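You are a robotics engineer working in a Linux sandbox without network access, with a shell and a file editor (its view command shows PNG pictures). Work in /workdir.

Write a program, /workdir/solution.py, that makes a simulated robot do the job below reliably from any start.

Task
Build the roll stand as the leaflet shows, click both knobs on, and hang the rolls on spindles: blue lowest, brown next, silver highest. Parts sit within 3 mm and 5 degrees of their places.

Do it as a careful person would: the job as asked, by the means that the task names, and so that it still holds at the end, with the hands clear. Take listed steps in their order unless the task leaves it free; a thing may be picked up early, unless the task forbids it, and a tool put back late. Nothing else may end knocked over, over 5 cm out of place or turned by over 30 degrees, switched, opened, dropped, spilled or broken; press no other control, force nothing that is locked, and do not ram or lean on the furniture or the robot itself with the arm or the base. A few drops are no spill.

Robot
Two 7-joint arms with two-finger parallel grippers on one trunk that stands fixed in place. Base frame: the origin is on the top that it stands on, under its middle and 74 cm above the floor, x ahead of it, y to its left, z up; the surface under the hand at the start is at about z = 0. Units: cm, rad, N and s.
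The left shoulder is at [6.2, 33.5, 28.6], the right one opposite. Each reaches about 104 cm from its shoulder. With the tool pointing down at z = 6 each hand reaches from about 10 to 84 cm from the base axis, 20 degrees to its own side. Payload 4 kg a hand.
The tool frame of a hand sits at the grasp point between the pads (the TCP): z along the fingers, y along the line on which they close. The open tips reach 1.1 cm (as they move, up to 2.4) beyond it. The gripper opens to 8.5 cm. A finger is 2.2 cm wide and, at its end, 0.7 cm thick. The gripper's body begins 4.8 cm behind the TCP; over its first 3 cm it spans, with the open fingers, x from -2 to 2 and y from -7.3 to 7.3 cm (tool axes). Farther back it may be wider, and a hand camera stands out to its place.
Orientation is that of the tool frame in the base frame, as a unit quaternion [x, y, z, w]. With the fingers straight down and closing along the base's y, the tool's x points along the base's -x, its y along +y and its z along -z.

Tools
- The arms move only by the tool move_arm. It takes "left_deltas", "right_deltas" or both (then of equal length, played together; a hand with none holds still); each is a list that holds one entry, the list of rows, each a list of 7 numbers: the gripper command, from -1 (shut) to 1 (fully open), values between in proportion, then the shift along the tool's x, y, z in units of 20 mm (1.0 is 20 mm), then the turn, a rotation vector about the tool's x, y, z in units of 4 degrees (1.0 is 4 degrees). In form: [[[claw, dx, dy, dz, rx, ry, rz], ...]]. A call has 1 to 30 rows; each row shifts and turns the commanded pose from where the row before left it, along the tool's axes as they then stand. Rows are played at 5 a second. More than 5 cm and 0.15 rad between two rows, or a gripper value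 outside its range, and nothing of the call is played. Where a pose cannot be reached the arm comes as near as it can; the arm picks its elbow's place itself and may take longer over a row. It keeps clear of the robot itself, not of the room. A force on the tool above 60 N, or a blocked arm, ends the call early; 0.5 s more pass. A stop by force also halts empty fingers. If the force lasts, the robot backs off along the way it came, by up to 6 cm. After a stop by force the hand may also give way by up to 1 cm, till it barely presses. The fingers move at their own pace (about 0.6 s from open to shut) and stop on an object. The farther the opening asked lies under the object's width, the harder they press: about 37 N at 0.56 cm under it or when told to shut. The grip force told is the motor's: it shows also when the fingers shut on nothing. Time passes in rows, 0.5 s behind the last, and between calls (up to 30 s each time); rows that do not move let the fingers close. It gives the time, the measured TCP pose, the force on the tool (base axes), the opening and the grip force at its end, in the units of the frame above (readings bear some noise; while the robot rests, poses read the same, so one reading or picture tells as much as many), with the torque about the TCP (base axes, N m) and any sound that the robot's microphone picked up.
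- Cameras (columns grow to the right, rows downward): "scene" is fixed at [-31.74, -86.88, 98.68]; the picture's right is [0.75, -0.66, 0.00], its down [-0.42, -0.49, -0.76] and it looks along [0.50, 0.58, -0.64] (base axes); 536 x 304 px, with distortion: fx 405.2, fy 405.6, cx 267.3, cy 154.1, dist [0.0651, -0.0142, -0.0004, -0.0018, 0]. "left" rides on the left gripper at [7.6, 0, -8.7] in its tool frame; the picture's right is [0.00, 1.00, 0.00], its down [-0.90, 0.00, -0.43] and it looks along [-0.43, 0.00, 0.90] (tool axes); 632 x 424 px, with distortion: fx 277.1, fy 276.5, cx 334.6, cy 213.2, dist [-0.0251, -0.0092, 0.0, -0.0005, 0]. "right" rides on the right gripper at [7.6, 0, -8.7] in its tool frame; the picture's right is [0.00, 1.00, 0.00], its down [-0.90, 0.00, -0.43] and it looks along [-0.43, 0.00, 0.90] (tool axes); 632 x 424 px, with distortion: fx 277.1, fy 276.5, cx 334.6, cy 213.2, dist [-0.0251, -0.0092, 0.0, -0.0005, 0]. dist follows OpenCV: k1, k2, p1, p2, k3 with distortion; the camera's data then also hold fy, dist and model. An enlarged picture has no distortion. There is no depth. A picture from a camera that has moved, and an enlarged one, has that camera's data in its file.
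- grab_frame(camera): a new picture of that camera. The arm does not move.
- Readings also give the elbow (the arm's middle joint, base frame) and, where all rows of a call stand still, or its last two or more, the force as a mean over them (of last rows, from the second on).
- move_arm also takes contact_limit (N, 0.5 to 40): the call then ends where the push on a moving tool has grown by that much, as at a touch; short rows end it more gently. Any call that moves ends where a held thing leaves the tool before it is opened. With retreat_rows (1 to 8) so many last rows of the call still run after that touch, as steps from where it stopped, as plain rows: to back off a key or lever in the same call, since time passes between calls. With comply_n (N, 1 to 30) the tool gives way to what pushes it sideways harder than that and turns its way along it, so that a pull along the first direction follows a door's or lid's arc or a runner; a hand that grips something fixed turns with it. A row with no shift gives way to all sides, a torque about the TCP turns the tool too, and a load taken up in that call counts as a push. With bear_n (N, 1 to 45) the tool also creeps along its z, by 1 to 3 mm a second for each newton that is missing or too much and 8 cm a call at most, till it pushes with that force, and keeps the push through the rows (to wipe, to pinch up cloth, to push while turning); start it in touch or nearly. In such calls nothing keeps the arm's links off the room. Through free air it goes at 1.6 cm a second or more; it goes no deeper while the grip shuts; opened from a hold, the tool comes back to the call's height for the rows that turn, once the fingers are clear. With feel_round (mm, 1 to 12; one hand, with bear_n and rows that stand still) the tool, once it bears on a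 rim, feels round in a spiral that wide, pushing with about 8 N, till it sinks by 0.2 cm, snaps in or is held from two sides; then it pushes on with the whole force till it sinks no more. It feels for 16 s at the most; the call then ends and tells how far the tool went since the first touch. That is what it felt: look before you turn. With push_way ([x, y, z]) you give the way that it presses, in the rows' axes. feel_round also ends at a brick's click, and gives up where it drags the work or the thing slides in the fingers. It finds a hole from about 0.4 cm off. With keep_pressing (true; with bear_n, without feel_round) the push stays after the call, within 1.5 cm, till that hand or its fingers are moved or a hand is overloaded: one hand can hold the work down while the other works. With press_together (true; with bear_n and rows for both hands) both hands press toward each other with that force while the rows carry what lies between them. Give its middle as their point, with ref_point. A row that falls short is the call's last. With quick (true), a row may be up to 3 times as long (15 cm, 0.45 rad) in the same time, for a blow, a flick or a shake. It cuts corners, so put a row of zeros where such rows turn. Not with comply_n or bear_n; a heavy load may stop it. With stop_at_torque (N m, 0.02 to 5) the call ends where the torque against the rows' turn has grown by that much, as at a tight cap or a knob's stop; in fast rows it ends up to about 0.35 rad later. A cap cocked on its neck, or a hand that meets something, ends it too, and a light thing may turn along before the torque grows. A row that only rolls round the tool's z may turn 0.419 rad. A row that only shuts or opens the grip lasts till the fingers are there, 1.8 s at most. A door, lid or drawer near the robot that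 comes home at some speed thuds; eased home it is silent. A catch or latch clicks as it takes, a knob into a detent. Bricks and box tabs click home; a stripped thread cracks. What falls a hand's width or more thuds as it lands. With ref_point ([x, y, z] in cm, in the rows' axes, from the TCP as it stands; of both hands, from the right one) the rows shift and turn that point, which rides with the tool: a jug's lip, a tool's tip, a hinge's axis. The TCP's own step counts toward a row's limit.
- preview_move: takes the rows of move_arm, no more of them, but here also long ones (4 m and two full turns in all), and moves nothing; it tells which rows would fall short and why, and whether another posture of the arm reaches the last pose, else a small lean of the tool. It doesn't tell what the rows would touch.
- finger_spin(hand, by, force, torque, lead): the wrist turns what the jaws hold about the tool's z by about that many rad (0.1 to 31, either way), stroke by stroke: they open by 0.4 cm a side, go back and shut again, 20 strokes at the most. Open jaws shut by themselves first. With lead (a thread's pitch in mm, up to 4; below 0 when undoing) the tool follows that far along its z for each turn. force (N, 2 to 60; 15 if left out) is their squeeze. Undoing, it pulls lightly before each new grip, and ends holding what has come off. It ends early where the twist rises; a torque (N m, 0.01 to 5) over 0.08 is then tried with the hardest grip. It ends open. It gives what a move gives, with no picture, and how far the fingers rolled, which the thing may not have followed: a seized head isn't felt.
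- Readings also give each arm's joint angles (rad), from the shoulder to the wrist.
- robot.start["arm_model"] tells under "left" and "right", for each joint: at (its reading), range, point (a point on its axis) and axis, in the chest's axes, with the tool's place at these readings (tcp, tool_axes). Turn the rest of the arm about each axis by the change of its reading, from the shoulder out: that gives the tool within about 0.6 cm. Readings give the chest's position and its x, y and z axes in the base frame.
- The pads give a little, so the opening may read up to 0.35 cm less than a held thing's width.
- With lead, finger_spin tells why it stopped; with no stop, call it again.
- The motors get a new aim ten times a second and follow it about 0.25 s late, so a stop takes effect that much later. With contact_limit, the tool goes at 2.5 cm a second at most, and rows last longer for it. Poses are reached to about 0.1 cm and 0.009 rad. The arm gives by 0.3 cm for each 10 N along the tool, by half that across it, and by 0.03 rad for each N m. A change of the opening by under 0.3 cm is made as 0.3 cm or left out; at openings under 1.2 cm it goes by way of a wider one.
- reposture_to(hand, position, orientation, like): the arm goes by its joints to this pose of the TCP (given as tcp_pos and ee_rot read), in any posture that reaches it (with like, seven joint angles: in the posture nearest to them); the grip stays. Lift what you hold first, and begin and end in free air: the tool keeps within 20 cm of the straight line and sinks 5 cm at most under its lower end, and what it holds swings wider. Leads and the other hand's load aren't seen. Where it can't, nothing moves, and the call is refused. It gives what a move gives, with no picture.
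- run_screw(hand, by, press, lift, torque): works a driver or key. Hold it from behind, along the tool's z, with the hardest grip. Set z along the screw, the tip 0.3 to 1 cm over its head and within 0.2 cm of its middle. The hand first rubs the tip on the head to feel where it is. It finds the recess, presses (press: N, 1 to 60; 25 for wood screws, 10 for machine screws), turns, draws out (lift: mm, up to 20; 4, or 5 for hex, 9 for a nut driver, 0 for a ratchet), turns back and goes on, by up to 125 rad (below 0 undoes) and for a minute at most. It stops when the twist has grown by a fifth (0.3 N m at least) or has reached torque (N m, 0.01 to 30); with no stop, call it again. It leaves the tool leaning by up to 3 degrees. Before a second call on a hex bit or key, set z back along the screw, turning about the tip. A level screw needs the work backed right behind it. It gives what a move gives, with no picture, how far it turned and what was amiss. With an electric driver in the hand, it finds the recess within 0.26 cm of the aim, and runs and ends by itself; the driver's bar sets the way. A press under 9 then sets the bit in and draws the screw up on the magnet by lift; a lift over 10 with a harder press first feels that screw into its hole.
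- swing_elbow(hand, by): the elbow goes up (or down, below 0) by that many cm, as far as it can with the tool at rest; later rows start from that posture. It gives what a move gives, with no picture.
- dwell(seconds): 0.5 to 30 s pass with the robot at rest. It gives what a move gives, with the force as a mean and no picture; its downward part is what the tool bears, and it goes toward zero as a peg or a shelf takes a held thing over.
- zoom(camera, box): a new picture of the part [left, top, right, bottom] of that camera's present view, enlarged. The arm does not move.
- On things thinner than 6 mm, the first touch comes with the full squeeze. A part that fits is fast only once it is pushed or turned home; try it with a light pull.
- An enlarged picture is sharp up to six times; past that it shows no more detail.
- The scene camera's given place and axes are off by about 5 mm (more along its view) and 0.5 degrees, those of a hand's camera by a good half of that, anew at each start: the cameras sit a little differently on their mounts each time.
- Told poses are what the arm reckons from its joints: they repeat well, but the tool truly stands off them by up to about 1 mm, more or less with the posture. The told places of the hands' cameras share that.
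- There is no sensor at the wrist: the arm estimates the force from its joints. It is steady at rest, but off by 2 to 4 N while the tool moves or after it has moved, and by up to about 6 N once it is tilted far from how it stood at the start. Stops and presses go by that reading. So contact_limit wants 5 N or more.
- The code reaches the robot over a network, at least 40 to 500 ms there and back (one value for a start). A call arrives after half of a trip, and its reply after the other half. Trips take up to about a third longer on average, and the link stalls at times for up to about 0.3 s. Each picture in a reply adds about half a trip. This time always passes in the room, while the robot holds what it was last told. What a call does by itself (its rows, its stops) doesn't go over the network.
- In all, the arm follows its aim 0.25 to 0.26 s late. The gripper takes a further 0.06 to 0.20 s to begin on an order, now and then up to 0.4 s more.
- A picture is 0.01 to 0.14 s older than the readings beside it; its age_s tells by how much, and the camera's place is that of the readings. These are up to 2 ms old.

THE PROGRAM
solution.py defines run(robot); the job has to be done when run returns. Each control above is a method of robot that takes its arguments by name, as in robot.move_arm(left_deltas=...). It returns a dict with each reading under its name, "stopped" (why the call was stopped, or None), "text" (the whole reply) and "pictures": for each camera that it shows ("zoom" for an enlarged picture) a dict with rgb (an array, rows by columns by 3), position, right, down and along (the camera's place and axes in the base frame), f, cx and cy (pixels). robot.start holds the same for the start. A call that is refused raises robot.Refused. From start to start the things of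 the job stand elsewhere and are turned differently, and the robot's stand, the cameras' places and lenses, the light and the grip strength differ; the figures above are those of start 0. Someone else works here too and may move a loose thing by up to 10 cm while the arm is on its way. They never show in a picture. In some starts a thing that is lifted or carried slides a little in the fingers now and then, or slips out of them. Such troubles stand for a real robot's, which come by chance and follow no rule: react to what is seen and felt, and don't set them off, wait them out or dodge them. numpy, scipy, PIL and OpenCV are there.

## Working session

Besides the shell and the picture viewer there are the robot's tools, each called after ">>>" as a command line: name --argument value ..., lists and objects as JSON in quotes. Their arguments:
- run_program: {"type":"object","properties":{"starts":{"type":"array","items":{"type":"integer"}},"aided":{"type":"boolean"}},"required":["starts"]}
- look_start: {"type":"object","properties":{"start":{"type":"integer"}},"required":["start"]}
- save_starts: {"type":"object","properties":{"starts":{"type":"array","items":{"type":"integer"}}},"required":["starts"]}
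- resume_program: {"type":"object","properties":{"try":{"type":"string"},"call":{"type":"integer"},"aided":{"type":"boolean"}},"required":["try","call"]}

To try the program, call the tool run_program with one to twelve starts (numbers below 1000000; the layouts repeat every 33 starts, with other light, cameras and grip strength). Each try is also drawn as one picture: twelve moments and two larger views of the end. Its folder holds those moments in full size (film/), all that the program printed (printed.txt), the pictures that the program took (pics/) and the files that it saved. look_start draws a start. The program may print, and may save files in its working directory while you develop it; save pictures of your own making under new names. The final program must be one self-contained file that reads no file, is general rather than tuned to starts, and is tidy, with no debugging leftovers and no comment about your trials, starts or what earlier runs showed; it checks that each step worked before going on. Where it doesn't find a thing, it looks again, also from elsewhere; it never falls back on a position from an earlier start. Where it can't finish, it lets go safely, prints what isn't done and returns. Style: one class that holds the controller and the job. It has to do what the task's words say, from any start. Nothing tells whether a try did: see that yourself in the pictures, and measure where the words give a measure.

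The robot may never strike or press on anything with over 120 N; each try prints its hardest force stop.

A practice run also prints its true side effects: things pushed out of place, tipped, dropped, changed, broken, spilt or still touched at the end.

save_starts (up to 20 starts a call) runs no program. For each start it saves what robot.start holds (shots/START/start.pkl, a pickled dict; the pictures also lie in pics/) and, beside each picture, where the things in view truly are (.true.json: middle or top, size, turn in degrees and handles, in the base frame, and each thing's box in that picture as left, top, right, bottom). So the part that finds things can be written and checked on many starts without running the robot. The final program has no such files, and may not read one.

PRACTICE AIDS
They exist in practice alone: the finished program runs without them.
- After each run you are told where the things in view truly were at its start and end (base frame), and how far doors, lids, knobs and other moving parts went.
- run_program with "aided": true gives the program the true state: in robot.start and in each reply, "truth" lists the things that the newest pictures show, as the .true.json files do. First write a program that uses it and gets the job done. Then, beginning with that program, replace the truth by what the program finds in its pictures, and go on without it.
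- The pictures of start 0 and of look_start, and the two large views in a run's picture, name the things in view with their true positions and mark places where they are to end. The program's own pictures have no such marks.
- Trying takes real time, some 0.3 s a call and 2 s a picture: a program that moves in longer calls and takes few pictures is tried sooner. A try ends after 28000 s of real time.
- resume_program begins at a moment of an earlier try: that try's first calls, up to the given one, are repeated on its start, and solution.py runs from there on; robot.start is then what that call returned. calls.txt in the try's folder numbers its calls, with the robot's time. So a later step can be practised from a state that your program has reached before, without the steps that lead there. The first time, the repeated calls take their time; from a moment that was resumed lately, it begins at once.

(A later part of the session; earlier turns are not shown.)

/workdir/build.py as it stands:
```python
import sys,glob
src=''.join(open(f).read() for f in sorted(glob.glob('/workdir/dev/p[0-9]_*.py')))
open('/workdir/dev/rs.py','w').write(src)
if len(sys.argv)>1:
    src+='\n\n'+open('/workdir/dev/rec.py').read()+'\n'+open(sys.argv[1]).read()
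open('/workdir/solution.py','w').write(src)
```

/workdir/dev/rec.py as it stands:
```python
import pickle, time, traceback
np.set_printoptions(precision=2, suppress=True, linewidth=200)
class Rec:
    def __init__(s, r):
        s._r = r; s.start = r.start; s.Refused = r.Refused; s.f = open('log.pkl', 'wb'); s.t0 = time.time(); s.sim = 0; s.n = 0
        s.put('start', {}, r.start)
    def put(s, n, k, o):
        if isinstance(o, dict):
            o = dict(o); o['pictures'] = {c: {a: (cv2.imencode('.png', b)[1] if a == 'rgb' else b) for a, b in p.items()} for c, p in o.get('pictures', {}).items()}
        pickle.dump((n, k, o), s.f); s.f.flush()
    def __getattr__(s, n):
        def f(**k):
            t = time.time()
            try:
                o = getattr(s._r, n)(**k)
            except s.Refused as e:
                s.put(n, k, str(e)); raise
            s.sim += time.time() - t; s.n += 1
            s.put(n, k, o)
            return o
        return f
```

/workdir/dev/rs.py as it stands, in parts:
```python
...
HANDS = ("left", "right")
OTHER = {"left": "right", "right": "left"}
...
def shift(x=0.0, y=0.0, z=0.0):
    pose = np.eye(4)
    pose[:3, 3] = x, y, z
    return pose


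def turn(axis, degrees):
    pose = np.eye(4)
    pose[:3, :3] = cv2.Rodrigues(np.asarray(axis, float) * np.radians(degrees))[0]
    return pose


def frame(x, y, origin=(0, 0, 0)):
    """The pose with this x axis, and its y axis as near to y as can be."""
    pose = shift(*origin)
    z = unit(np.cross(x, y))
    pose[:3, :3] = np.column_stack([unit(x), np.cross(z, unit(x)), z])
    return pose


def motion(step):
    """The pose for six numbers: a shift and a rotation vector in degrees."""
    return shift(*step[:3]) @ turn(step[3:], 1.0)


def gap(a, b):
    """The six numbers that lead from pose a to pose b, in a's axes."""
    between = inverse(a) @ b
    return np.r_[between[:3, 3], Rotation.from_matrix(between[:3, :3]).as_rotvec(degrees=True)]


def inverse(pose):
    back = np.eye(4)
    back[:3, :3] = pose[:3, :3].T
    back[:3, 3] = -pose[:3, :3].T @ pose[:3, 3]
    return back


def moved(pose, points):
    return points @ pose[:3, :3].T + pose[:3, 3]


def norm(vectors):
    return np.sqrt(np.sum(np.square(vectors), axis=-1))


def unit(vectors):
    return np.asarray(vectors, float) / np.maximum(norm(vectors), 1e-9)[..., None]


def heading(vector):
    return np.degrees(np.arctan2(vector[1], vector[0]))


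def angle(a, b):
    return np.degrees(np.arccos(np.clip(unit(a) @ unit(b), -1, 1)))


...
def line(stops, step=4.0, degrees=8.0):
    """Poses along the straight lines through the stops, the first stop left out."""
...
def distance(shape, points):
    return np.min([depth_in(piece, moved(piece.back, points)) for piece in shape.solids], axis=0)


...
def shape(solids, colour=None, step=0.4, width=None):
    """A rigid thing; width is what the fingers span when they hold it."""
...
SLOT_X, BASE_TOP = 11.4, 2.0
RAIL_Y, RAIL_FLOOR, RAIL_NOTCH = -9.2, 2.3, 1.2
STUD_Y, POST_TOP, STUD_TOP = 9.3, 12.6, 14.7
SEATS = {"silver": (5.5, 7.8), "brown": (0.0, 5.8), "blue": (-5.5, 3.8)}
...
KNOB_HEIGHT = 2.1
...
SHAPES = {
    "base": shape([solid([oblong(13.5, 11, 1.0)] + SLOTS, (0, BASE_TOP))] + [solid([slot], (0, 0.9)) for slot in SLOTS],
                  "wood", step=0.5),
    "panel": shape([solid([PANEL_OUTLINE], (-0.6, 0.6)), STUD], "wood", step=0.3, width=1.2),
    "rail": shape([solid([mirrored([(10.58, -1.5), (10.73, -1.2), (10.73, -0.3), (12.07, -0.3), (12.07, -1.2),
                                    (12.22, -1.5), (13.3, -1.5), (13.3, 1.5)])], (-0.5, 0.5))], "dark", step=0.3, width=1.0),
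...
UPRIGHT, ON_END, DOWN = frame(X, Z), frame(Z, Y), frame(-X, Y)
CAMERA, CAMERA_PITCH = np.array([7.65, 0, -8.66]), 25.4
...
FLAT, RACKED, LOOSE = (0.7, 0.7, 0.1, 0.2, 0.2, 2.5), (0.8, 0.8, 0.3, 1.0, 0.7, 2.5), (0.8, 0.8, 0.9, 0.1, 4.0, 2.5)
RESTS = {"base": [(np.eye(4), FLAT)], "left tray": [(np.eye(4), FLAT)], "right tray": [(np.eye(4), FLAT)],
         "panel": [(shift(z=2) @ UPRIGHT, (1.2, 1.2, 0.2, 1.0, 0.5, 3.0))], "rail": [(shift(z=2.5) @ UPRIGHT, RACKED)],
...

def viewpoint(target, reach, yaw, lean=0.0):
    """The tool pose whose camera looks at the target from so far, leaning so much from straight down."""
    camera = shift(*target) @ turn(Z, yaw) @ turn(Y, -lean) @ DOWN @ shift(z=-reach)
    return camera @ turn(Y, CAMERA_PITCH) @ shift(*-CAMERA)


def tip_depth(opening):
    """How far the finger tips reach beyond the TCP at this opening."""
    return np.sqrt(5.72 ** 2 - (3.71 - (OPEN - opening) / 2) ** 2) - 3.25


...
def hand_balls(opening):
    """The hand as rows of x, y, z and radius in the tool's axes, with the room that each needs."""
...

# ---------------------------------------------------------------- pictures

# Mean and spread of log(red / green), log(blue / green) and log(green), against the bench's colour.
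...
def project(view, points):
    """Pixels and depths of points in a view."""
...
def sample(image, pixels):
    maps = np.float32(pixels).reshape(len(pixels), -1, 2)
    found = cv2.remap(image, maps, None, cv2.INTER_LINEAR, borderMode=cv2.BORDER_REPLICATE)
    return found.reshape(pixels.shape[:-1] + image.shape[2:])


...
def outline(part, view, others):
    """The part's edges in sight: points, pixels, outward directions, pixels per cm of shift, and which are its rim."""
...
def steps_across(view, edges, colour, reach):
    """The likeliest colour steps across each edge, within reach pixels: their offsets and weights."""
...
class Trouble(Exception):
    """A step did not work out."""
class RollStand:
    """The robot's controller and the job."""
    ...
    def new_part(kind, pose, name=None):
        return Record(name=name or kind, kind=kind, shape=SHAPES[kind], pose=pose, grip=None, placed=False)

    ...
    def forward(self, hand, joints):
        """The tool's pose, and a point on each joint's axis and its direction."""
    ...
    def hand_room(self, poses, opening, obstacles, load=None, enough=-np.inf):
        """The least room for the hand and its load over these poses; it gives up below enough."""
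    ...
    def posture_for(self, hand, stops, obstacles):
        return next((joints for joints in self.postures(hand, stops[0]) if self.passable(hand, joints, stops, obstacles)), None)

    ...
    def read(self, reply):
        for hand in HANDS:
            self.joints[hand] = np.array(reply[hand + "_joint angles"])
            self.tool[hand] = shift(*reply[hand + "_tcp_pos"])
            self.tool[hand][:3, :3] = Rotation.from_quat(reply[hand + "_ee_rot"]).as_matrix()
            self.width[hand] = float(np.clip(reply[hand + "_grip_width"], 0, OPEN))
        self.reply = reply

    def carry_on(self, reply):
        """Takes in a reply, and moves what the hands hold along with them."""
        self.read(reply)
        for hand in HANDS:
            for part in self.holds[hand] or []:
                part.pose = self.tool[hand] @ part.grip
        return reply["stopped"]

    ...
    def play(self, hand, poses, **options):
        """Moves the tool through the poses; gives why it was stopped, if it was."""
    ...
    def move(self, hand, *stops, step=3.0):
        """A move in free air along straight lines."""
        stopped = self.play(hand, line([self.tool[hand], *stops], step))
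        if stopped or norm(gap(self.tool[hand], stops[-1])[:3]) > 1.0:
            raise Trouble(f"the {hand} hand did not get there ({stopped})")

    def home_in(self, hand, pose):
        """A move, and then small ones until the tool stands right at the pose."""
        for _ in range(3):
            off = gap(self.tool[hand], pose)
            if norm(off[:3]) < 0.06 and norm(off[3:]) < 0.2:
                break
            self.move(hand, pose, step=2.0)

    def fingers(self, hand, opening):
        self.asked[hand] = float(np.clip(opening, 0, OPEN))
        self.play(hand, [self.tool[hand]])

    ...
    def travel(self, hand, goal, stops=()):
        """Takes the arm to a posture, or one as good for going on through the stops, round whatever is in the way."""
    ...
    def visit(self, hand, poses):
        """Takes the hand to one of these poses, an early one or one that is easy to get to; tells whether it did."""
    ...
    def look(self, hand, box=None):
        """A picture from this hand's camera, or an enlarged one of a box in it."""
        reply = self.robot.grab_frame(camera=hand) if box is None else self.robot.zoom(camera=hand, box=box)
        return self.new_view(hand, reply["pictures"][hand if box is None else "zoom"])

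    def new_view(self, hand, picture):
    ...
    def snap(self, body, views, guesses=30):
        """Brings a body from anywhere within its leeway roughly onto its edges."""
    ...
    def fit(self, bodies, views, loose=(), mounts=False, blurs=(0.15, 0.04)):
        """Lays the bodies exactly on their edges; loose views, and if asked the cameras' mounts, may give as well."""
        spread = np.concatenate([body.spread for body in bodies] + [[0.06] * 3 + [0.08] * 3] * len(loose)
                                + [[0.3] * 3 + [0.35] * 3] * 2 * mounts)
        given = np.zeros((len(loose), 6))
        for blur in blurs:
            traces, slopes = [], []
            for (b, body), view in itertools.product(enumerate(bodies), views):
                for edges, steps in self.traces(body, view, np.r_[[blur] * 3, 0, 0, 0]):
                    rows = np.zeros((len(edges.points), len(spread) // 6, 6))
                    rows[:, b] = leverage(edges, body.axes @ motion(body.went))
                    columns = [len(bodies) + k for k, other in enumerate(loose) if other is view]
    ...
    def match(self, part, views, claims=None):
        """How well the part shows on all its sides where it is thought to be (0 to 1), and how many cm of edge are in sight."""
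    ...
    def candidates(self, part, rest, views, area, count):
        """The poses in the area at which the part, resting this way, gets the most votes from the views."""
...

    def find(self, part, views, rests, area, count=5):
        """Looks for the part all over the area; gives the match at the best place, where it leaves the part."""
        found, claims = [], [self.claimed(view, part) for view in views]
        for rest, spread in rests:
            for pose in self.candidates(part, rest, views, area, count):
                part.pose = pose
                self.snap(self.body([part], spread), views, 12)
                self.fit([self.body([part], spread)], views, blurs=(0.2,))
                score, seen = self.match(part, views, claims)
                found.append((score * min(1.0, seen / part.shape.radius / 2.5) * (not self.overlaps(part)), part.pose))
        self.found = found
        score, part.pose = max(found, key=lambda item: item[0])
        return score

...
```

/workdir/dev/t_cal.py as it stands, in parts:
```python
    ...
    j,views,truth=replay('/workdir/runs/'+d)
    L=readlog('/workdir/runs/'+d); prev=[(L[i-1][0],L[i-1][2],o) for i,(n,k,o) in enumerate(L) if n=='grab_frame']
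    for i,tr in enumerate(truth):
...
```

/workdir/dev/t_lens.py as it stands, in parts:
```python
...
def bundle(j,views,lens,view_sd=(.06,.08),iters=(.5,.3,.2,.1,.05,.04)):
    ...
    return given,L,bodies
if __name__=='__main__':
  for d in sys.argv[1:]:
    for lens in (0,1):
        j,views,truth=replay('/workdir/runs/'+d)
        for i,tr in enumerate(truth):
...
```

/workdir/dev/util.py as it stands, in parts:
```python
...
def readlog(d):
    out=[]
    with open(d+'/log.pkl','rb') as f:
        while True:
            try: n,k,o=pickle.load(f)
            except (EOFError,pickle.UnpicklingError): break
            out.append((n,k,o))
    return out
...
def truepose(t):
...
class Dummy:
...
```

```bash
cd /workdir/dev && python3 - <<'EOF'
s=open('p1_shapes.py').read()
s=s.replace('''# ---------------------------------------------------------------- pictures
''','''# ---------------------------------------------------------------- holds

def pinches(kind, tips, way, across, pitches, clearance, cost=0.0):
    """Holds with the finger tips at a point of the part: cost, tool pose in the part's axes, and opening."""
    part, found = SHAPES[kind], []
    balls = hand_balls(part.width)
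    balls = balls[balls[:, 3] > 0.2]
    for pitch in pitches:
        hold = (frame(np.cross(across, way), across, tips) @ shift(z=-0.9) @ turn(Y, pitch)
                @ shift(z=0.9 - tip_depth(part.width)))
        if np.min(distance(part, moved(hold, balls[:, :3])) - balls[:, 3]) > 0.1:
            found.append((cost + abs(pitch) / 15, hold, part.width + clearance))
    return found


@lru_cache(maxsize=None)
def holds(kind):
    """The ways to hold a kind of part, the best first; the camera is mostly on the side of the nearer end."""
    some, many = (0, 15, -15), (0, 15, -15, 30, -30, 45, -45)
    if kind == "panel":
        found = [hold for side, cost in ((-1, 0.0), (1, 0.3)) for depth, more in ((5.8, 0.0), (6.5, 0.5))
                 for hold in pinches(kind, (2.4, depth, 0), -Y, side * Z, many[:5], 1.8, cost + more)]
    elif kind == "rail":
        found = pinches(kind, (4.5, -0.1, 0), -Y, Z, many, 2.0) + pinches(kind, (4.5, 0.3, 0), -Y, Z, many, 2.0, 0.5)
    elif kind == "tie":
        found = pinches(kind, (4.5, 0, -0.8), -Z, -Y, many, 1.6) + pinches(kind, (4.5, 0, -0.25), -Z, -Y, many, 1.6, 0.8)
    elif kind == "knob":
        found = [hold for tips, cost in ((-0.6, 0.0), (-0.25, 0.7))
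                 for hold in pinches(kind, (tips, 0, 0), -X, Y, many + (55, -55), 2.0, cost)]
    elif kind == "spindle":
        found = [hold for tips, cost in ((-1.0, 0.0), (-0.5, 0.6)) for hold in pinches(kind, (-13.3, 0, tips), -Z, -Y, some, 1.8, cost)]
    else:
        found = [hold for tips, cost in ((-0.9, 0.0), (-0.5, 0.6)) for hold in pinches(kind, (3.5, 0, tips), -Z, -Y, some, 1.6, cost)]
    return sorted(found, key=lambda hold: hold[0])


def twins(kind, pose):
    """All poses in which the part looks as it does in this one."""
    if kind == "panel":
        return [pose, pose @ np.diag([1, 1, 1, 1])][:1]
    if kind in ("rail", "tie"):
        flips = [np.eye(4), turn(Y, 180)] + [turn(X, 180), turn(Z, 180)] * (kind == "tie")
        return [pose @ flip for flip in flips]
    if abs(pose[2, 0]) < 0.8:
        pose = frame(pose[:3, 0], np.cross(Z, pose[:3, 0]), pose[:3, 3])
    if kind == "knob":
        return [pose @ turn(X, spin) for spin in range(0, 360, 30)]
    return [pose @ turn(Z, flip) @ turn(X, spin) for flip in (0, 180) for spin in (0, 8, -8, 16, -16, 25, -25, 35, -35, 45, -45, 55, -55, 65, -65)]


# ---------------------------------------------------------------- pictures
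''')
s=s.replace("return [pose, pose @ np.diag([1, 1, 1, 1])][:1]","return [pose]")
open('p1_shapes.py','w').write(s)
s=open('p3_vision.py').read()
s=s.replace("[[0.3] * 3 + [0.35] * 3] * 2 * mounts","[[0.25, 0.25, 0.45] + [0.35] * 3] * 2 * mounts")
s=s.replace("[[0.06] * 3 + [0.08] * 3] * len(loose)","[[0.07] * 3 + [0.07] * 3] * len(loose)")
s=s.replace("        self.found = found\n","")
open('p3_vision.py','w').write(s)
EOF
cat > p4_survey.py <<'EOF'

    # ------------------------------------------------------------ finding the parts

    def glance(self, hand, target, reach, lean=0.0, yaws=None):
        """A view of the target from above, in a list that is empty if the hand cannot get there."""
        yaws = yaws or (-90, -60, -120, -30, -150, 90, 150, 30)
        if self.visit(hand, [viewpoint(target, reach + more, yaw, lean) for more in (0, 5) for yaw in yaws]):
            return [self.look(hand)]
        return []

    def lookouts(self):
        """Further places to look from: hand and point of the bench."""
        wall = -self.limits[2][1]
        return [("left", (16, min(wall - 14, 54), 0)), ("left", (18, 12, 0)), ("right", (16, -50, 0)), ("right", (18, -14, 0)),
                ("left", (42, wall - 26, 0)), ("right", (42, wall - 90, 0))]

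    def locate(self, name, kind, views, area, lookouts):
        """Finds a part in the views, and takes more views from the lookouts until it is sure."""
        part = self.new_part(kind, np.eye(4), name)
        while (score := self.find(part, views[-7:], RESTS[kind], area)) < SURE[kind] and lookouts:
            views += self.glance(*lookouts.pop(0), 44)
        print(name, round(score, 2), part.pose[:3, 3].round(1))  # DEV
        if score < 0.7 * SURE[kind]:
            raise Trouble(f"the {name} is nowhere to be seen")
        self.parts[name] = part
        return part

    def survey(self):
        """Finds all parts, and how the cameras sit on the hands."""
        views, near = [], []
        for hand, side in (("left", 1), ("right", -1)):
            views += self.glance(hand, (26, 29 * side, 0), 52, yaws=(-35, -60, -10, -90))
        base = self.locate("base", "base", views, [(15, 50), (-30, 40)], [("right", (32, -10, 0)), ("left", (32, 15, 0))])
        middle = base.pose[:3, 3] + BASE_TOP * Z
        self.limits[2] = (-Y, -middle[1] - 56)
        for hand, side in (("right", -1), ("left", 1)):
            self.make_way(hand, [middle])
            near += self.glance(hand, middle, 33, 15, (-60, -40, -80)) + self.glance(hand, middle, 34, 5, (-170, -150, 170, -125))
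            views += self.glance(hand, (35, middle[1] + 32 * side, 0), 47, yaws=(-150, -125, -100, 180))
        self.snap(self.body([base], FLAT), near)
        self.fit([self.body([base], STILL)], views + near, views + near, mounts=True, blurs=(0.6, 0.4, 0.2, 0.1))
        lookouts, bench = self.lookouts(), [(-4, 52), (middle[1] - 62, middle[1] + 62)]
        for name in ("tie", "rail", "spindle 1", "spindle 2", "spindle 3", "blue", "brown", "panel 1", "panel 2"):
            self.locate(name, name.split()[0], views, bench, lookouts)
        self.fit([self.body([part], STILL) for part in self.parts.values() if part.kind not in SEATS], views + near, views + near, mounts=True)
        for name, side in (("left tray", 1), ("right tray", -1)):
            tray = self.locate(name, name, views, [(22, 45), sorted(middle[1] + side * np.array([20, 52]))], [])
            tray.pose = tray.pose @ turn(Z, -90 * round(heading(tray.pose[:3, 0]) / 90))
        for name in ("knob 1", "knob 2", "silver"):
            self.locate(name, name.split()[0], views, bench, lookouts)
        left, right = (self.parts[name].pose[:3, 3] for name in ("left tray", "right tray"))
        leaflet = unit(np.array([-26.5, 0, 19.3]))
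        self.limits = [(Z, 0.0), (-X, -right[0] - 38), (-Y, -max((left[1] + right[1]) / 2 + 56, left[1] + 21)),
                       (leaflet, leaflet[0] * (right[0] + 15))]

    def make_way(self, hand, places):
        """Takes the other arm aside, if it is near the places where this hand is going to work."""
        other, places = OTHER[hand], np.array(places)[:, :2]
        shoulder = self.arms[hand].points[0, :2]
        lanes = np.vstack([np.linspace(shoulder, place, 8) for place in places])

        def distance_to(point):
            return np.min(norm(lanes - point[:2]))

        if distance_to(self.tool[other][:3, 3]) > 31 and self.tool[other][2, 3] > 20:
            return
        wall = -self.limits[2][1]
        spots = [(x, y, 36.0) for x in (34, 22, 44) for y in ((wall - 17, wall - 26) if other == "left" else (-40, -52, -62))]
        spots.sort(key=lambda spot: 0.1 * norm(spot - self.tool[other][:3, 3]) - min(distance_to(np.array(spot)), 36))
        yaw = heading(-self.tool[other][:3, 0])
        for spot in spots:
            if self.visit(other, [shift(*spot) @ turn(Z, turned) @ DOWN for turned in (yaw, -90, 180, 90)]):
                return
        raise Trouble(f"the {other} arm cannot make way")
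EOF
cat > p5_handle.py <<'EOF'

    # ------------------------------------------------------------ choosing holds

    def approach(self, tool):
        """The stops for taking something with the tool at this pose."""
        return [tool @ shift(z=-7), tool, shift(z=7) @ tool]

    def delivery(self, tool, rise):
        """The stops for setting something down with the tool at this pose."""
        return [shift(z=rise) @ tool, tool, tool @ shift(z=-7)]

    def easiest(self, hand, part, poses, hold, opening, stops_for, joints, limit):
        """Of the part's poses, the one at which this hold is the easiest: its cost, the pose and the posture."""
        obstacles, best = self.obstacles(hand, [part], alone=True), (limit, None, None)
        tools = [pose @ hold for pose in poses]
        now = self.forward(hand, joints)[0]
        costs = [angle(tool[:3, 2], -Z) / 30 + norm(gap(now, tool)[3:]) / 400 for tool in tools]
        for k in np.argsort(costs):
            if costs[k] >= best[0]:
                break
            stops = stops_for(tools[k])
            room = self.hand_room([stops[1]] + line(stops[:2], 1.2) + line(stops[1:], 2.5), opening, obstacles, enough=0.02)
            cost = costs[k] + 4 * max(0.45 - room, 0)
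            if room >= 0.02 and cost < best[0] and (posture := self.posture_for(hand, stops, obstacles)) is not None:
                cost += 0.1 * np.abs(posture - joints).max() + max(abs(posture[6]) - 2.6, 0) + 3 * max(0.7 - posture[3], 0)
                if cost < best[0]:
                    best = (cost, poses[k], posture)
        return best

    def plan(self, part, goals, rise, hands=HANDS):
        """The best hand and hold for taking the part to one of the goal poses, or None."""
        best, least = None, 30.0
        for hand in sorted(hands, key=lambda side: norm(self.arms[side].points[0, :3] - part.pose[:3, 3])):
            for cost, hold, opening in holds(part.kind):
                if cost >= least:
                    break
                taking, pose, posture = self.easiest(hand, part, twins(part.kind, part.pose), hold, opening,
                                                     self.approach, self.joints[hand], least - cost)
                if pose is None:
                    continue
                setting, goal, _ = self.easiest(hand, part, goals, hold, part.shape.width + RELEASE,
                                                lambda tool: self.delivery(tool, rise), posture, least - cost - taking)
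                if goal is not None:
                    least = cost + taking + setting
                    best = Record(cost=least, hand=hand, hold=hold, opening=opening, pose=pose, goal=goal, rise=rise)
            least -= 0.5
        return best

    # ------------------------------------------------------------ taking and setting down

    def go(self, hand, stops, without=()):
        """Takes the hand to the first of the stops, in a posture that is good for the others."""
        posture = self.posture_for(hand, stops, self.obstacles(hand, without))
        if posture is None:
            raise Trouble(f"the {hand} arm cannot reach there")
        self.travel(hand, posture, stops[1:])

    def pick(self, part, plan):
        hand, part.pose = plan.hand, plan.pose
        self.fingers(hand, plan.opening)
        self.go(hand, self.approach(part.pose @ plan.hold), [part])
        view = self.look(hand)
        body = self.body([part], (0.3, 0.3, 0.15, 0.5, 0.5, 1.0))
        self.snap(body, [view])
        self.fit([body], [view])
        score, seen = self.match(part, [view])
        print("pick", part.name, hand, body.went, round(score, 2), round(seen))  # DEV
        if score < 0.6 * SURE[part.kind]:
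            raise Trouble(f"the {part.name} is not where it was")
        back, grasp, lifted = self.approach(part.pose @ plan.hold)
        self.move(hand, back, grasp @ shift(z=-5))
        if self.play(hand, line([self.tool[hand], grasp], 0.5), contact_limit=10):
            raise Trouble(f"the {hand} hand met something on its way to the {part.name}")
        self.fingers(hand, 0)
        if abs(self.width[hand] + 0.1 - part.shape.width) > 0.35:
            raise Trouble(f"the {hand} hand has no proper hold on the {part.name}")
        off = gap(np.eye(4), inverse(self.tool[hand]) @ grasp) * [1, 0, 1, 0, 1, 0]
        part.grip, self.holds[hand] = motion(off) @ inverse(plan.hold), [part]
        self.move(hand, shift(z=2) @ self.tool[hand], step=0.7)
        self.move(hand, lifted, step=2.0)
        self.sight(hand)

    def sight(self, hand, bodies=()):
        """Measures how the load sits in the hand, and in the same picture where the other bodies are."""
        view = self.look(hand)
        loads = [self.body([part], IN_HAND, self.tool[hand]) for part in self.holds[hand]]
        for body in [*loads, *bodies]:
            self.snap(body, [view])
        self.fit([*loads, *bodies], [view])
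        for part, body in zip(self.holds[hand], loads):
            score, seen = self.match(part, [view])
            print(" in hand", part.name, body.went, round(score, 2), round(seen), [b.went for b in bodies])  # DEV
            part.grip = inverse(self.tool[hand]) @ part.pose
        return view

    def release(self, hand):
        opening = self.holds[hand][0].shape.width + RELEASE
        for part in self.holds[hand]:
            part.grip = None
        self.holds[hand] = None
        self.fingers(hand, opening)
        self.move(hand, self.tool[hand] @ shift(z=-2), step=1.0)
        self.move(hand, self.tool[hand] @ shift(z=-5))

    # ------------------------------------------------------------ building

    def stand(self):
        """The base with all that is in its place, as one body."""
        base = self.parts["base"]
        return self.body([base] + [part for part in self.parts.values() if part.placed], (0.25, 0.25, 0.15, 0.15, 0.15, 0.6))

    def aim(self, hand, part, place, rise):
        """Brings the part right above its place on the stand; gives the tool's pose for the place itself."""
        for _ in range(3):
            self.sight(hand, [self.stand()])
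            target = self.parts["base"].pose @ place @ inverse(part.grip)
            off = gap(self.tool[hand], shift(z=rise) @ target)
            self.home_in(hand, shift(z=rise) @ target)
            if norm(off[:3]) < 0.3 and norm(off[3:]) < 1.0:
                break
        return target

    def lower(self, hand, target, force):
        """Goes down until the load meets something; gives how far above the target that is."""
        self.play(hand, line([self.tool[hand], shift(z=-0.3) @ target], 0.25), contact_limit=force)
        return self.tool[hand][2, 3] - target[2, 3]
EOF
python3 - <<'EOF'
s=open('/workdir/dev/p1_shapes.py').read()
s=s.replace('''RESTS = {''','''STILL, IN_HAND = (0.5, 0.5, 0.06, 0.1, 0.1, 1.5), (0.4, 0.1, 0.3, 0.3, 2.0, 0.3)
RELEASE = 0.8
SURE = {"base": 0.25, "left tray": 0.1, "right tray": 0.1, "panel": 0.3, "rail": 0.38, "tie": 0.4, "spindle": 0.28,
        "silver": 0.25, "brown": 0.4, "blue": 0.4, "knob": 0.25}
RESTS = {''')
s=s.replace('''def viewpoint(''','''# Where the parts belong, in the stand's axes.
PLACES = {"panel": [shift(x, 0, BASE_TOP) @ frame(Y, Z) for x in (-SLOT_X, SLOT_X)],
          "rail": [shift(0, RAIL_Y, BASE_TOP + RAIL_FLOOR - RAIL_NOTCH + 1.5) @ UPRIGHT],
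          "tie": [shift(0, STUD_Y, BASE_TOP + POST_TOP + 0.5)],
          "knob": [shift(x, STUD_Y, BASE_TOP + POST_TOP + 1 + KNOB_HEIGHT / 2) @ ON_END for x in (-SLOT_X, SLOT_X)]}


def viewpoint(''')
open('/workdir/dev/p1_shapes.py','w').write(s)
s=open('/workdir/dev/p3_vision.py').read()
s=s.replace("    def find(self, part, views, rests, area, count=5):","    def find(self, part, views, rests, area):")
s=s.replace("for pose in self.candidates(part, rest, views, area, count):","for pose in self.candidates(part, rest, views, area, 12 if part.kind in (\"panel\", \"silver\") else 4):")
open('/workdir/dev/p3_vision.py','w').write(s)
EOF
cat > h_panel.py <<'EOF'
def box_at(view, point, half):
    (u, v), d = project(view, np.array(point)); r = max(53, half * 277 / d)
    u = np.clip(u, r, 631 - r); v = np.clip(v, r * .67, 423 - r * .67)
    return [int(u - r), int(v - r * .67), int(u + r), int(v + r * .67)]
def run(robot):
    robot = Rec(robot); j = RollStand(robot)
    j.survey()
    print('survey', j.reply['t'], round(time.time() - robot.t0), [gap(np.eye(4), m) for m in j.mount.values()])
    base = j.parts['base']
    if base.pose[:3, 1] @ (j.arms['left'].points[0, :3] - base.pose[:3, 3]) < 0: base.pose = base.pose @ turn(Z, 180)
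    for name, place, rise in (('panel 1', PLACES['panel'][0], 1.6), ('panel 2', PLACES['panel'][1], 1.6), ('rail', PLACES['rail'][0], 3.0), ('tie', PLACES['tie'][0], 2.6)):
        part = j.parts[name]; t = time.time()
        plan = j.plan(part, twins(part.kind, base.pose @ place), rise + 1)
        print(name, plan.hand, round(plan.cost, 2), round(time.time() - t, 1))
        place = inverse(base.pose) @ plan.goal; hand = plan.hand
        j.make_way(hand, [part.pose[:3, 3], plan.goal[:3, 3]])
        j.pick(part, plan)
        j.go(hand, j.delivery(base.pose @ place @ inverse(part.grip), rise + 1), [part])
        target = j.aim(hand, part, place, rise)
        v = j.look(hand); r = robot.dwell(seconds=0.5); j.read(r); v2 = j.look(hand)
        print(' cam', gap(j.tool[hand] @ shift(*CAMERA) @ turn(Y, -CAMERA_PITCH) @ turn(Z, 90), v.told), gap(v.told, v2.told))
        h = j.lower(hand, target, 8)
        print(' lower', round(h, 2), j.reply['stopped'], j.reply[hand + '_force'], j.reply[hand + '_ft_torque'], robot.n)
        if h > 0.3:
            r = robot.move_arm(**{hand + '_deltas': [[[-1, 0, 0, 0, 0, 0, 0]] * 3]}, bear_n=12, feel_round=3); j.carry_on(r)
            print(' feel', gap(target, j.tool[hand]), r['text'][:300])
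        j.look(hand)
        j.release(hand); part.placed = True; part.pose = base.pose @ place
        j.look(hand)
    print(round(time.time() - robot.t0), round(robot.sim))
EOF
cd ..; python3 build.py dev/h_panel.py; python3 -c "
import sys; sys.path.insert(0,'dev')
from rs import *
for k in SHAPES:
    if SHAPES[k].width: print(k,len(holds(k)),holds(k)[0][1].round(2)[:3].tolist())"
```

```text
panel 10 [[-1.0, 0.0, 0.0, 2.4], [0.0, 0.0, -1.0, 8.97], [0.0, -1.0, 0.0, 0.0]]
rail 12 [[1.0, 0.0, 0.0, 4.5], [0.0, 0.0, -1.0, 2.37], [0.0, 1.0, 0.0, 0.0]]
tie 12 [[1.0, 0.0, 0.0, 4.5], [0.0, -1.0, 0.0, 0.0], [0.0, 0.0, -1.0, 1.6]]
knob 18 [[0.0, 0.0, -1.0, 1.85], [0.0, 1.0, 0.0, 0.0], [1.0, 0.0, 0.0, 0.0]]
spindle 6 [[1.0, 0.0, 0.0, -13.3], [0.0, -1.0, 0.0, 0.0], [0.0, 0.0, -1.0, 1.46]]
silver 6 [[1.0, 0.0, 0.0, 3.5], [0.0, -1.0, 0.0, 0.0], [0.0, 0.0, -1.0, 1.44]]
brown 6 [[1.0, 0.0, 0.0, 3.5], [0.0, -1.0, 0.0, 0.0], [0.0, 0.0, -1.0, 1.34]]
blue 6 [[1.0, 0.0, 0.0, 3.5], [0.0, -1.0, 0.0, 0.0], [0.0, 0.0, -1.0, 1.37]]
```

>>> run_program --starts '[38,66]' --aided true

```text
start 38: the program ran to its end; ended at 182 s after 134 calls; force stops 0; side effects: none; picture: runs/011_start38/film.png
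truly, at the start (base frame, cm): roll stand base middle [36.6, 13.7, 1.0], turned -96.0 degrees; stepped end panel middle [44.5, 45.0, 8.9], turned -90.0 degrees; stepped end panel middle [49.2, 45.0, 8.9], turned -90.0 degrees; roll spindle middle [28.7, -22.0, 2.6], turned -90.0 degrees; small freezer bag roll middle [32.0, 45.0, 3.8], turned -90.0 degrees; roll spindle middle [33.5, -22.0, 2.6], turned -90.0 degrees; small parchment roll middle [39.3, 45.0, 3.9], turned -90.0 degrees; roll spindle middle [38.3, -22.0, 2.6], turned -90.0 degrees; small foil roll middle [16.8, 50.5, 1.7], turned -89.0 degrees; notched rail middle [48.8, -22.0, 2.5], turned -90.0 degrees; tie bar middle [43.6, -22.0, 2.3], turned -90.0 degrees; stud knob middle [15.1, -19.8, 1.1], turned -119.0 degrees; stud knob middle [15.5, -6.9, 1.1], turned 91.0 degrees; roll stand leaflet middle [62.5, 11.5, 13.3], turned -90.0 degrees; grey draining board middle [36.0, 45.0, 1.8], turned -90.0 degrees; grey draining board middle [36.0, -22.0, 1.2], turned -90.0 degrees
truly, at the end (base frame, cm): roll stand base middle [36.6, 13.7, 1.0], turned -96.0 degrees; stepped end panel middle [35.4, 2.5, 8.9], turned 174.0 degrees; stepped end panel middle [37.7, 25.0, 8.9], turned 174.0 degrees; roll spindle middle [28.7, -22.0, 2.6], turned -90.0 degrees; small freezer bag roll middle [32.0, 45.0, 3.8], turned -90.0 degrees; roll spindle middle [33.5, -22.0, 2.6], turned -90.0 degrees; small parchment roll middle [39.3, 45.0, 3.9], turned -90.0 degrees; roll spindle middle [38.3, -22.0, 2.6], turned -90.0 degrees; small foil roll middle [16.8, 50.5, 1.7], turned -89.0 degrees; notched rail middle [45.7, 12.8, 4.7], turned -96.0 degrees; tie bar middle [27.3, 14.7, 15.1], turned -96.0 degrees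; stud knob middle [15.1, -19.8, 1.1], turned -119.0 degrees; stud knob middle [15.5, -6.9, 1.1], turned 91.0 degrees; grey draining board middle [36.0, 45.0, 1.8], turned -90.0 degrees; roll stand leaflet middle [62.5, 11.5, 13.3], turned -90.0 degrees
([-0.14, -0.07,  0.01,  0.14, -0.12, -0.08])]
 in hand panel 1 [ 0.01 -0.02 -0.03  0.01 -0.11 -0.02] 0.48 34 [array([ 0.01,  0.02, -0.01,  0.08, -0.08, -0.03])]
 cam [-0.    0.13  0.05 -0.13 -0.04 -0.02] [ 0.    0.01  0.   -0.    0.01 -0.02]
 lower 1.06 stopped in row 5 (left hand): the force on the tool changed by as much as was asked; the commanded pose now lies on the row's line, as far along as the tool got [-0.3, 0.7, 0.7] [-0.15, 0.01, 0.17] 43
 feel [-0.06 -0.23 -0.14 -0.88  0.17  0.32] t: 81.1
left_tcp_pos: [33.02, 2.86, 10.9]
left_ee_rot: [0.999, -0.053, 0.001, 0.006]
left_force: [0.7, 1.0, -0.5]
left_mean force: [-0.3, 1.06, 6.22]
left_ft_torque: [-0.35, 0.05, 0.12]
left_grip_width: 1.19
left_grasp_force: 33.9
left_joint angles: [0.75, 0.494, -0.112, 1.944, 0.072, 0.696, -0.798]
panel 2 left 1.23 0.1
pick panel 2 left [ 0.13  0.06  0.16 -0.44 -0.07 -0.27] 0.43 78
 in hand panel 2 [-0.06 -0.09 -0.04 -0.01  0.09  0.15] 0.55 32 []
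 in hand panel 2 [-0.03  0.15 -0.02 -0.02 -0.52  0.09] 0.45 32 [array([ 0.05,  0.  , -0.1 , -0.14,  0.  , -0.11])]
 in hand panel 2 [-0.01  0.01  0.01  0.03  0.02 -0.01] 0.47 33 [array([-0.01,  0.03,  0.01, -0.04,  0.01,  0.12])]
 cam [-0.02  0.13  0.1  -0.21  0.03 -0.04] [ 0.    0.    0.    0.01 -0.01 -0.  ]
 lower 0.19 stopped in row 8 (left hand): the force on the tool changed by as much as was asked; the commanded pose now lies on the row's line, as far along as the tool got [-1.1, 1.4, 1.9] [-0.31, 0.11, -0.03] 72
rail right 0.43 0.0
pick rail right [ 0.09 -0.06 -0.02  0.23 -0.2  -0.1 ] 0.66 56
 in hand rail [-0.12  0.02 -0.02 -0.    0.33 -0.08] 0.65 20 []
 in hand rail [-0.01  0.01  0.11 -0.   -0.33  0.14] 0.41 20 [array([ 0.04, -0.03,  0.16, -0.16,  0.11, -0.08])]
 in hand rail [ 0.01 -0.03  0.11  0.    0.52  0.03] 0.44 21 [array([ 0.  ,  0.  ,  0.05, -0.08,  0.09, -0.04])]
 cam [-0.05  0.07 -0.03 -0.06 -0.01 -0.06] [-0.   -0.03  0.03 -0.02 -0.03 -0.01]
 lower -0.21 None [-1.6, -0.1, 1.6] [0.24, -0.46, 0.02] 100
tie right 1.14 0.1
pick tie right [ 0.09 -0.09  0.12  0.15 -0.19 -0.11] 0.69 67
 in hand tie [ 0.    0.02  0.13 -0.01  0.1  -0.08] 0.61 32 []
 in hand tie [-0.    0.03  0.06 -0.01 -0.41 -0.01] 0.35 32 [array([-0.03, -0.03, -0.17,  0.15,  0.08,  0.21])]
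 in hand tie [ 0.05 -0.03 -0.01  0.01 -0.25  0.02] 0.34 31 [array([-0.  ,  0.02,  0.01,  0.08, -0.02,  0.02])]
 cam [-0.04  0.1  -0.01 -0.01 -0.01 -0.09] [-0.01 -0.02  0.02 -0.03  0.01 -0.01]
 lower -0.07 None [-0.4, 0.4, 4.1] [-0.02, -0.15, 0.11] 129
329 312

start 66: the program ran to its end; ended at 262 s after 135 calls; force stops 0; side effects: none; picture: runs/011_start66/film.png
truly, at the start (base frame, cm): roll stand base middle [31.6, 3.2, 1.0], turned -151.0 degrees; stepped end panel middle [42.3, 36.3, 8.9], turned -90.0 degrees; stepped end panel middle [47.0, 36.3, 8.9], turned -90.0 degrees; roll spindle middle [28.7, -32.0, 2.6], turned -90.0 degrees; small freezer bag roll middle [29.8, 36.2, 3.8], turned -90.0 degrees; roll spindle middle [33.5, -32.0, 2.6], turned -90.0 degrees; small parchment roll middle [37.1, 36.3, 3.9], turned -90.0 degrees; roll spindle middle [38.3, -32.0, 2.6], turned -90.0 degrees; small foil roll middle [15.6, 22.6, 2.5], turned -171.0 degrees; notched rail middle [48.8, -32.0, 2.5], turned -90.0 degrees; tie bar middle [43.6, -32.0, 2.3], turned -90.0 degrees; stud knob middle [17.1, -35.7, 1.1], turned 169.0 degrees; roll stand leaflet middle [60.8, 10.7, 13.3], turned -91.0 degrees; grey draining board middle [36.0, -32.0, 1.2], turned -90.0 degrees; grey draining board middle [33.8, 36.2, 1.8], turned -90.0 degrees
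truly, at the end (base frame, cm): roll stand base middle [31.7, 3.2, 1.0], turned -151.0 degrees; stepped end panel middle [21.8, -2.2, 8.9], turned 119.0 degrees; stepped end panel middle [41.6, 8.7, 8.9], turned 119.0 degrees; roll spindle middle [28.8, -32.0, 2.6], turned -90.0 degrees; small freezer bag roll middle [29.8, 36.2, 3.8], turned -90.0 degrees; roll spindle middle [33.6, -32.0, 2.6], turned -90.0 degrees; small parchment roll middle [37.1, 36.3, 3.9], turned -90.0 degrees; roll spindle middle [38.4, -32.0, 2.6], turned -90.0 degrees; small foil roll middle [15.6, 22.6, 2.5], turned -171.0 degrees; notched rail middle [36.1, -4.9, 4.7], turned -151.0 degrees; tie bar middle [27.2, 11.4, 15.1], turned -151.0 degrees; stud knob middle [17.1, -35.7, 1.1], turned 169.0 degrees; grey draining board middle [33.8, 36.2, 1.8], turned -90.0 degrees; roll stand leaflet middle [60.8, 10.7, 13.3], turned -91.0 degrees
 t: 109.2
left_tcp_pos: [20.72, 0.13, 11.16]
left_ee_rot: [0.862, -0.507, -0.004, 0.012]
left_force: [0.4, -2.2, 2.5]
left_mean force: [-0.2, -1.63, 6.33]
left_ft_torque: [0.31, -0.01, 0.11]
left_grip_width: 1.2
left_grasp_force: 37.1
left_joint angles: [0.871, 0.438, -0.337, 2.073, 0.194, 0.653, -0.
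panel 2 left 1.62 0.1
pick panel 2 left [ 0.12 -0.09  0.16 -0.18 -0.27 -0.01] 0.44 80
 in hand panel 2 [-0.    0.16 -0.04  0.19  0.02 -0.14] 0.51 35 []
 in hand panel 2 [ 0.09 -0.19 -0.04  0.11  0.12  0.08] 0.4 36 [array([ 0.03,  0.05, -0.04, -0.05,  0.01, -0.03])]
 in hand panel 2 [-0.03  0.03  0.05  0.06 -0.13  0.07] 0.46 36 [array([ 0.01,  0.01,  0.01, -0.03,  0.01,  0.08])]
 cam [-0.09 -0.04 -0.01 -0.04 -0.01  0.08] [ 0.    0.    0.    0.01 -0.01 -0.  ]
 lower 1.08 stopped in row 5 (left hand): the force on the tool changed by as much as was asked; the commanded pose now lies on the row's line, as far along as the tool got [-1.2, -0.4, 0.7] [0.3, -0.25, 0.25] 72
 feel [-0.04  0.03 -0.07 -0.04  0.76  1.04] t: 171.6
left_tcp_pos: [40.38, 11.03, 10.73]
left_ee_rot: [0.857, -0.515, 0.004, 0.005]
left_force: [-0.1, -8.1, 6.6]
left_mean force: [-1.28, -1.68, 6.57]
left_ft_torque: [0.12, 0.12, 0.35]
left_grip_width: 1.2
left_grasp_force: 36.6
left_joint angles: [0.368, 0.518, -0.264, 1.929, 0.187, 0.71, 0.3
rail right 0.66 0.0
pick rail right [ 0.1  -0.04  0.04 -0.18  0.02 -0.18] 0.61 52
 in hand rail [-0.02  0.15  0.06 -0.02 -0.13  0.15] 0.49 18 []
 in hand rail [ 0.06 -0.04  0.11  0.01  0.08 -0.21] 0.5 19 [array([-0.01, -0.11,  0.17, -0.28,  0.04, -0.18])]
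 in hand rail [-0.02 -0.   -0.01  0.    0.11  0.1 ] 0.5 19 [array([-0.02, -0.  ,  0.01, -0.14,  0.02, -0.07])]
 cam [ 0.03 -0.03 -0.01 -0.04 -0.06  0.15] [ 0.    0.   -0.01  0.01 -0.   -0.  ]
 lower -0.26 None [0.7, -0.2, 3.8] [-0.05, 0.09, 0.13] 101
tie right 1.68 0.2
pick tie right [ 0.05 -0.14  0.17  0.04 -0.41 -0.01] 0.68 62
 in hand tie [ 0.04  0.21  0.21 -0.05 -0.03  0.35] 0.48 32 []
 in hand tie [ 0.05 -0.07 -0.    0.02  0.8  -0.25] 0.54 30 [array([-0.01, -0.07, -0.12,  0.02, -0.08, -0.02])]
 in hand tie [-0.05 -0.02  0.02  0.01  0.03 -0.06] 0.51 30 [array([-0.01,  0.01,  0.01, -0.02,  0.05, -0.02])]
 cam [ 0.01 -0.05 -0.06 -0.17 -0.    0.15] [ 0.   -0.01  0.01 -0.    0.   -0.  ]
 lower 0.04 stopped in row 12 (right hand): the force on the tool changed by as much as was asked; the commanded pose now lies on the row's line, as far along as the tool got [-0.2, 0.1, 0.7] [-0.01, -0.02, -0.04] 130
455 438
```

```bash
cd /workdir/dev && cat > t_hyp.py <<'EOF'
from t_lens import *
NOM=shift(*CAMERA)@turn(Y,-CAMERA_PITCH)@turn(Z,90)
def replay2(d,n=99):
    L=readlog(d); j=RollStand(Dummy(dec(L[0][2]))); views=[]; truth={}
    for nm,k,o in L:
        if isinstance(o,dict):
            if 'left_joint angles' in o: j.read(o)
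            if nm in('grab_frame',):
                o=dec(o); v=j.new_view(k['camera'],o['pictures'][k['camera']]); v.tool=j.tool[v.hand].copy(); v.q=j.joints[v.hand].copy(); v.truth=o.get('truth'); v.width=j.width[v.hand]; views.append(v)
                if len(views)>=n: break
            for t in o.get('truth',[]): truth[(t['name'],tuple(t['centre']))]=t
    return j,views,list(truth.values())
if __name__=='__main__':
  for d in sys.argv[1:]:
    for hyp in 'told','tool','fk':
        j,views,truth=replay2('/workdir/runs/'+d,8 if d[:3]=='011' else 99)
        for i,tr in enumerate(truth):
            k,P=truepose(tr)
            if k and k not in('silver','knob','blue','brown'): j.parts[k+str(i)]=j.new_part(k,P)
        for v in views:
            if hyp=='tool': v.told=v.pose=v.tool@NOM
            if hyp=='fk': v.told=v.pose=j.forward(v.hand,v.q)[0]@NOM
        g,L,b=bundle(j,views,0,(.15,.15))
        print(d,hyp,'view sd',g.std(0).round(3),'base',b[0].went.round(2))
EOF
python3 t_hyp.py 010_start48 010_start45 010_start60 009_start33 011_start66
```

```text
010_start48 told view sd [0.097 0.049 0.08  0.115 0.069 0.071] base [-0.05 -0.01  0.04  0.07  0.01  0.45]
010_start48 tool view sd [0.096 0.049 0.09  0.109 0.073 0.078] base [-0.01 -0.09  0.04  0.07  0.    0.46]
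010_start48 fk view sd [0.094 0.043 0.081 0.123 0.07  0.073] base [ 0.01 -0.07  0.04  0.06  0.    0.44]
010_start45 told view sd [0.127 0.041 0.071 0.087 0.08  0.047] base [ 0.05  0.01  0.03 -0.08  0.02  0.31]
010_start45 tool view sd [0.13  0.037 0.067 0.072 0.083 0.089] base [ 0.02  0.09  0.03 -0.07  0.01  0.33]
010_start45 fk view sd [0.126 0.05  0.06  0.089 0.088 0.069] base [ 0.02  0.1   0.04 -0.07  0.01  0.35]
010_start60 told view sd [0.088 0.053 0.061 0.068 0.053 0.047] base [-0.16 -0.02  0.04 -0.07  0.11 -0.39]
010_start60 tool view sd [0.078 0.049 0.052 0.077 0.054 0.05 ] base [-0.05 -0.01  0.04 -0.07  0.09 -0.41]
010_start60 fk view sd [0.078 0.066 0.061 0.082 0.04  0.037] base [-0.04  0.01  0.04 -0.07  0.09 -0.42]
009_start33 told view sd [0.068 0.074 0.06  0.066 0.072 0.035] base [-0.09 -0.05  0.03 -0.   -0.05  0.16]
009_start33 tool view sd [0.07  0.072 0.067 0.072 0.069 0.044] base [-0.05 -0.03  0.03 -0.   -0.05  0.2 ]
009_start33 fk view sd [0.067 0.081 0.063 0.065 0.079 0.065] base [-0.03 -0.03  0.04 -0.01 -0.06  0.21]
011_start66 told view sd [0.09  0.031 0.076 0.09  0.051 0.016] base [-0.07 -0.04  0.04 -0.01 -0.05  0.1 ]
011_start66 tool view sd [0.074 0.035 0.067 0.118 0.06  0.079] base [-0.02 -0.05  0.04  0.02 -0.03  0.15]
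011_start66 fk view sd [0.087 0.05  0.085 0.104 0.059 0.096] base [-0.05 -0.06  0.04  0.01 -0.02  0.13]
```

```bash
cd /workdir/dev && cat > t_gamma.py <<'EOF'
from t_hyp import *
# residual (px, outward positive) against the bright side, for several gammas
for d in sys.argv[1:]:
    j,views,truth=replay2('/workdir/runs/'+d,9 if d[:3]=='011' else 99)
    for i,tr in enumerate(truth):
        k,P=truepose(tr)
        if k and k not in('silver','knob','blue','brown'): j.parts[k+str(i)]=j.new_part(k,P)
    for v in views: v.told=v.pose=v.tool@NOM; v.raw=v.image.copy()
    for gam in (1,1.5,2.2):
        for v in views: v.image=np.float32(150*(v.raw/150)**gam)
        g,L,b=bundle(j,views,0,(.15,.15),(.5,.3,.2,.1,.05,.04) if gam==1 else (.05,.04))
        out=[]
        for h in HANDS:
          R=[]
          for v in views:
            if v.hand!=h: continue
            for p in j.parts.values():
                e=outline(p,v,j.parts.values())
                if len(e.points)<4: continue
                pl,w=steps_across(v,e,p.shape.colour,4); k=np.argmax(w*np.exp(-.5*pl**2),1); i=np.arange(len(k)); pl,w=pl[i,k],w[i,k]
                c=np.log(sample(v.raw,e.pixels+2.5*e.across).sum(-1)/sample(v.raw,e.pixels-2.5*e.across).sum(-1))
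                ok=e.rim&(w>.4)&(abs(pl)<1.5); R.append(np.c_[pl,c,norm(e.gain)][ok])
          R=np.vstack(R); A=np.c_[np.ones(len(R)),R[:,1]]; x=np.linalg.lstsq(A,R[:,0],rcond=None)[0]
          out.append(f'{h} out {x[0]:.3f} per-logcontrast {x[1]:.3f} sd {np.std(R[:,0]-A@x):.3f} z {gap(np.eye(4),j.mount[h])[2]:.2f}')
        print(d,gam,' | '.join(out))
EOF
python3 t_gamma.py 010_start48 010_start45 010_start60 009_start33 011_start66
```

```text
010_start48 1 left out -0.053 per-logcontrast -0.011 sd 0.482 z 0.00 | right out -0.155 per-logcontrast 0.032 sd 0.448 z -0.77
010_start48 1.5 left out -0.046 per-logcontrast 0.186 sd 0.468 z -0.00 | right out -0.162 per-logcontrast 0.260 sd 0.468 z -0.77
010_start48 2.2 left out -0.072 per-logcontrast 0.404 sd 0.485 z 0.00 | right out -0.168 per-logcontrast 0.542 sd 0.500 z -0.78
010_start45 1 left out -0.075 per-logcontrast 0.121 sd 0.439 z -0.43 | right out -0.141 per-logcontrast 0.147 sd 0.403 z 0.04
010_start45 1.5 left out -0.060 per-logcontrast 0.318 sd 0.445 z -0.44 | right out -0.152 per-logcontrast 0.298 sd 0.431 z 0.03
010_start45 2.2 left out -0.075 per-logcontrast 0.531 sd 0.463 z -0.45 | right out -0.176 per-logcontrast 0.481 sd 0.455 z 0.02
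010_start60 1 left out -0.060 per-logcontrast 0.014 sd 0.409 z 0.12 | right out -0.175 per-logcontrast 0.122 sd 0.424 z -0.23
010_start60 1.5 left out -0.065 per-logcontrast 0.127 sd 0.407 z 0.13 | right out -0.183 per-logcontrast 0.240 sd 0.443 z -0.23
010_start60 2.2 left out -0.076 per-logcontrast 0.263 sd 0.412 z 0.13 | right out -0.193 per-logcontrast 0.402 sd 0.479 z -0.24
009_start33 1 left out -0.081 per-logcontrast -0.057 sd 0.427 z -0.34 | right out -0.164 per-logcontrast 0.132 sd 0.436 z -0.34
009_start33 1.5 left out -0.071 per-logcontrast 0.096 sd 0.433 z -0.34 | right out -0.166 per-logcontrast 0.328 sd 0.448 z -0.35
009_start33 2.2 left out -0.064 per-logcontrast 0.266 sd 0.446 z -0.34 | right out -0.171 per-logcontrast 0.575 sd 0.480 z -0.35
011_start66 1 left out -0.076 per-logcontrast 0.034 sd 0.367 z -0.39 | right out -0.107 per-logcontrast 0.117 sd 0.402 z -0.44
011_start66 1.5 left out -0.068 per-logcontrast 0.194 sd 0.390 z -0.38 | right out -0.117 per-logcontrast 0.355 sd 0.431 z -0.45
011_start66 2.2 left out -0.053 per-logcontrast 0.425 sd 0.418 z -0.37 | right out -0.122 per-logcontrast 0.662 sd 0.463 z -0.45
```

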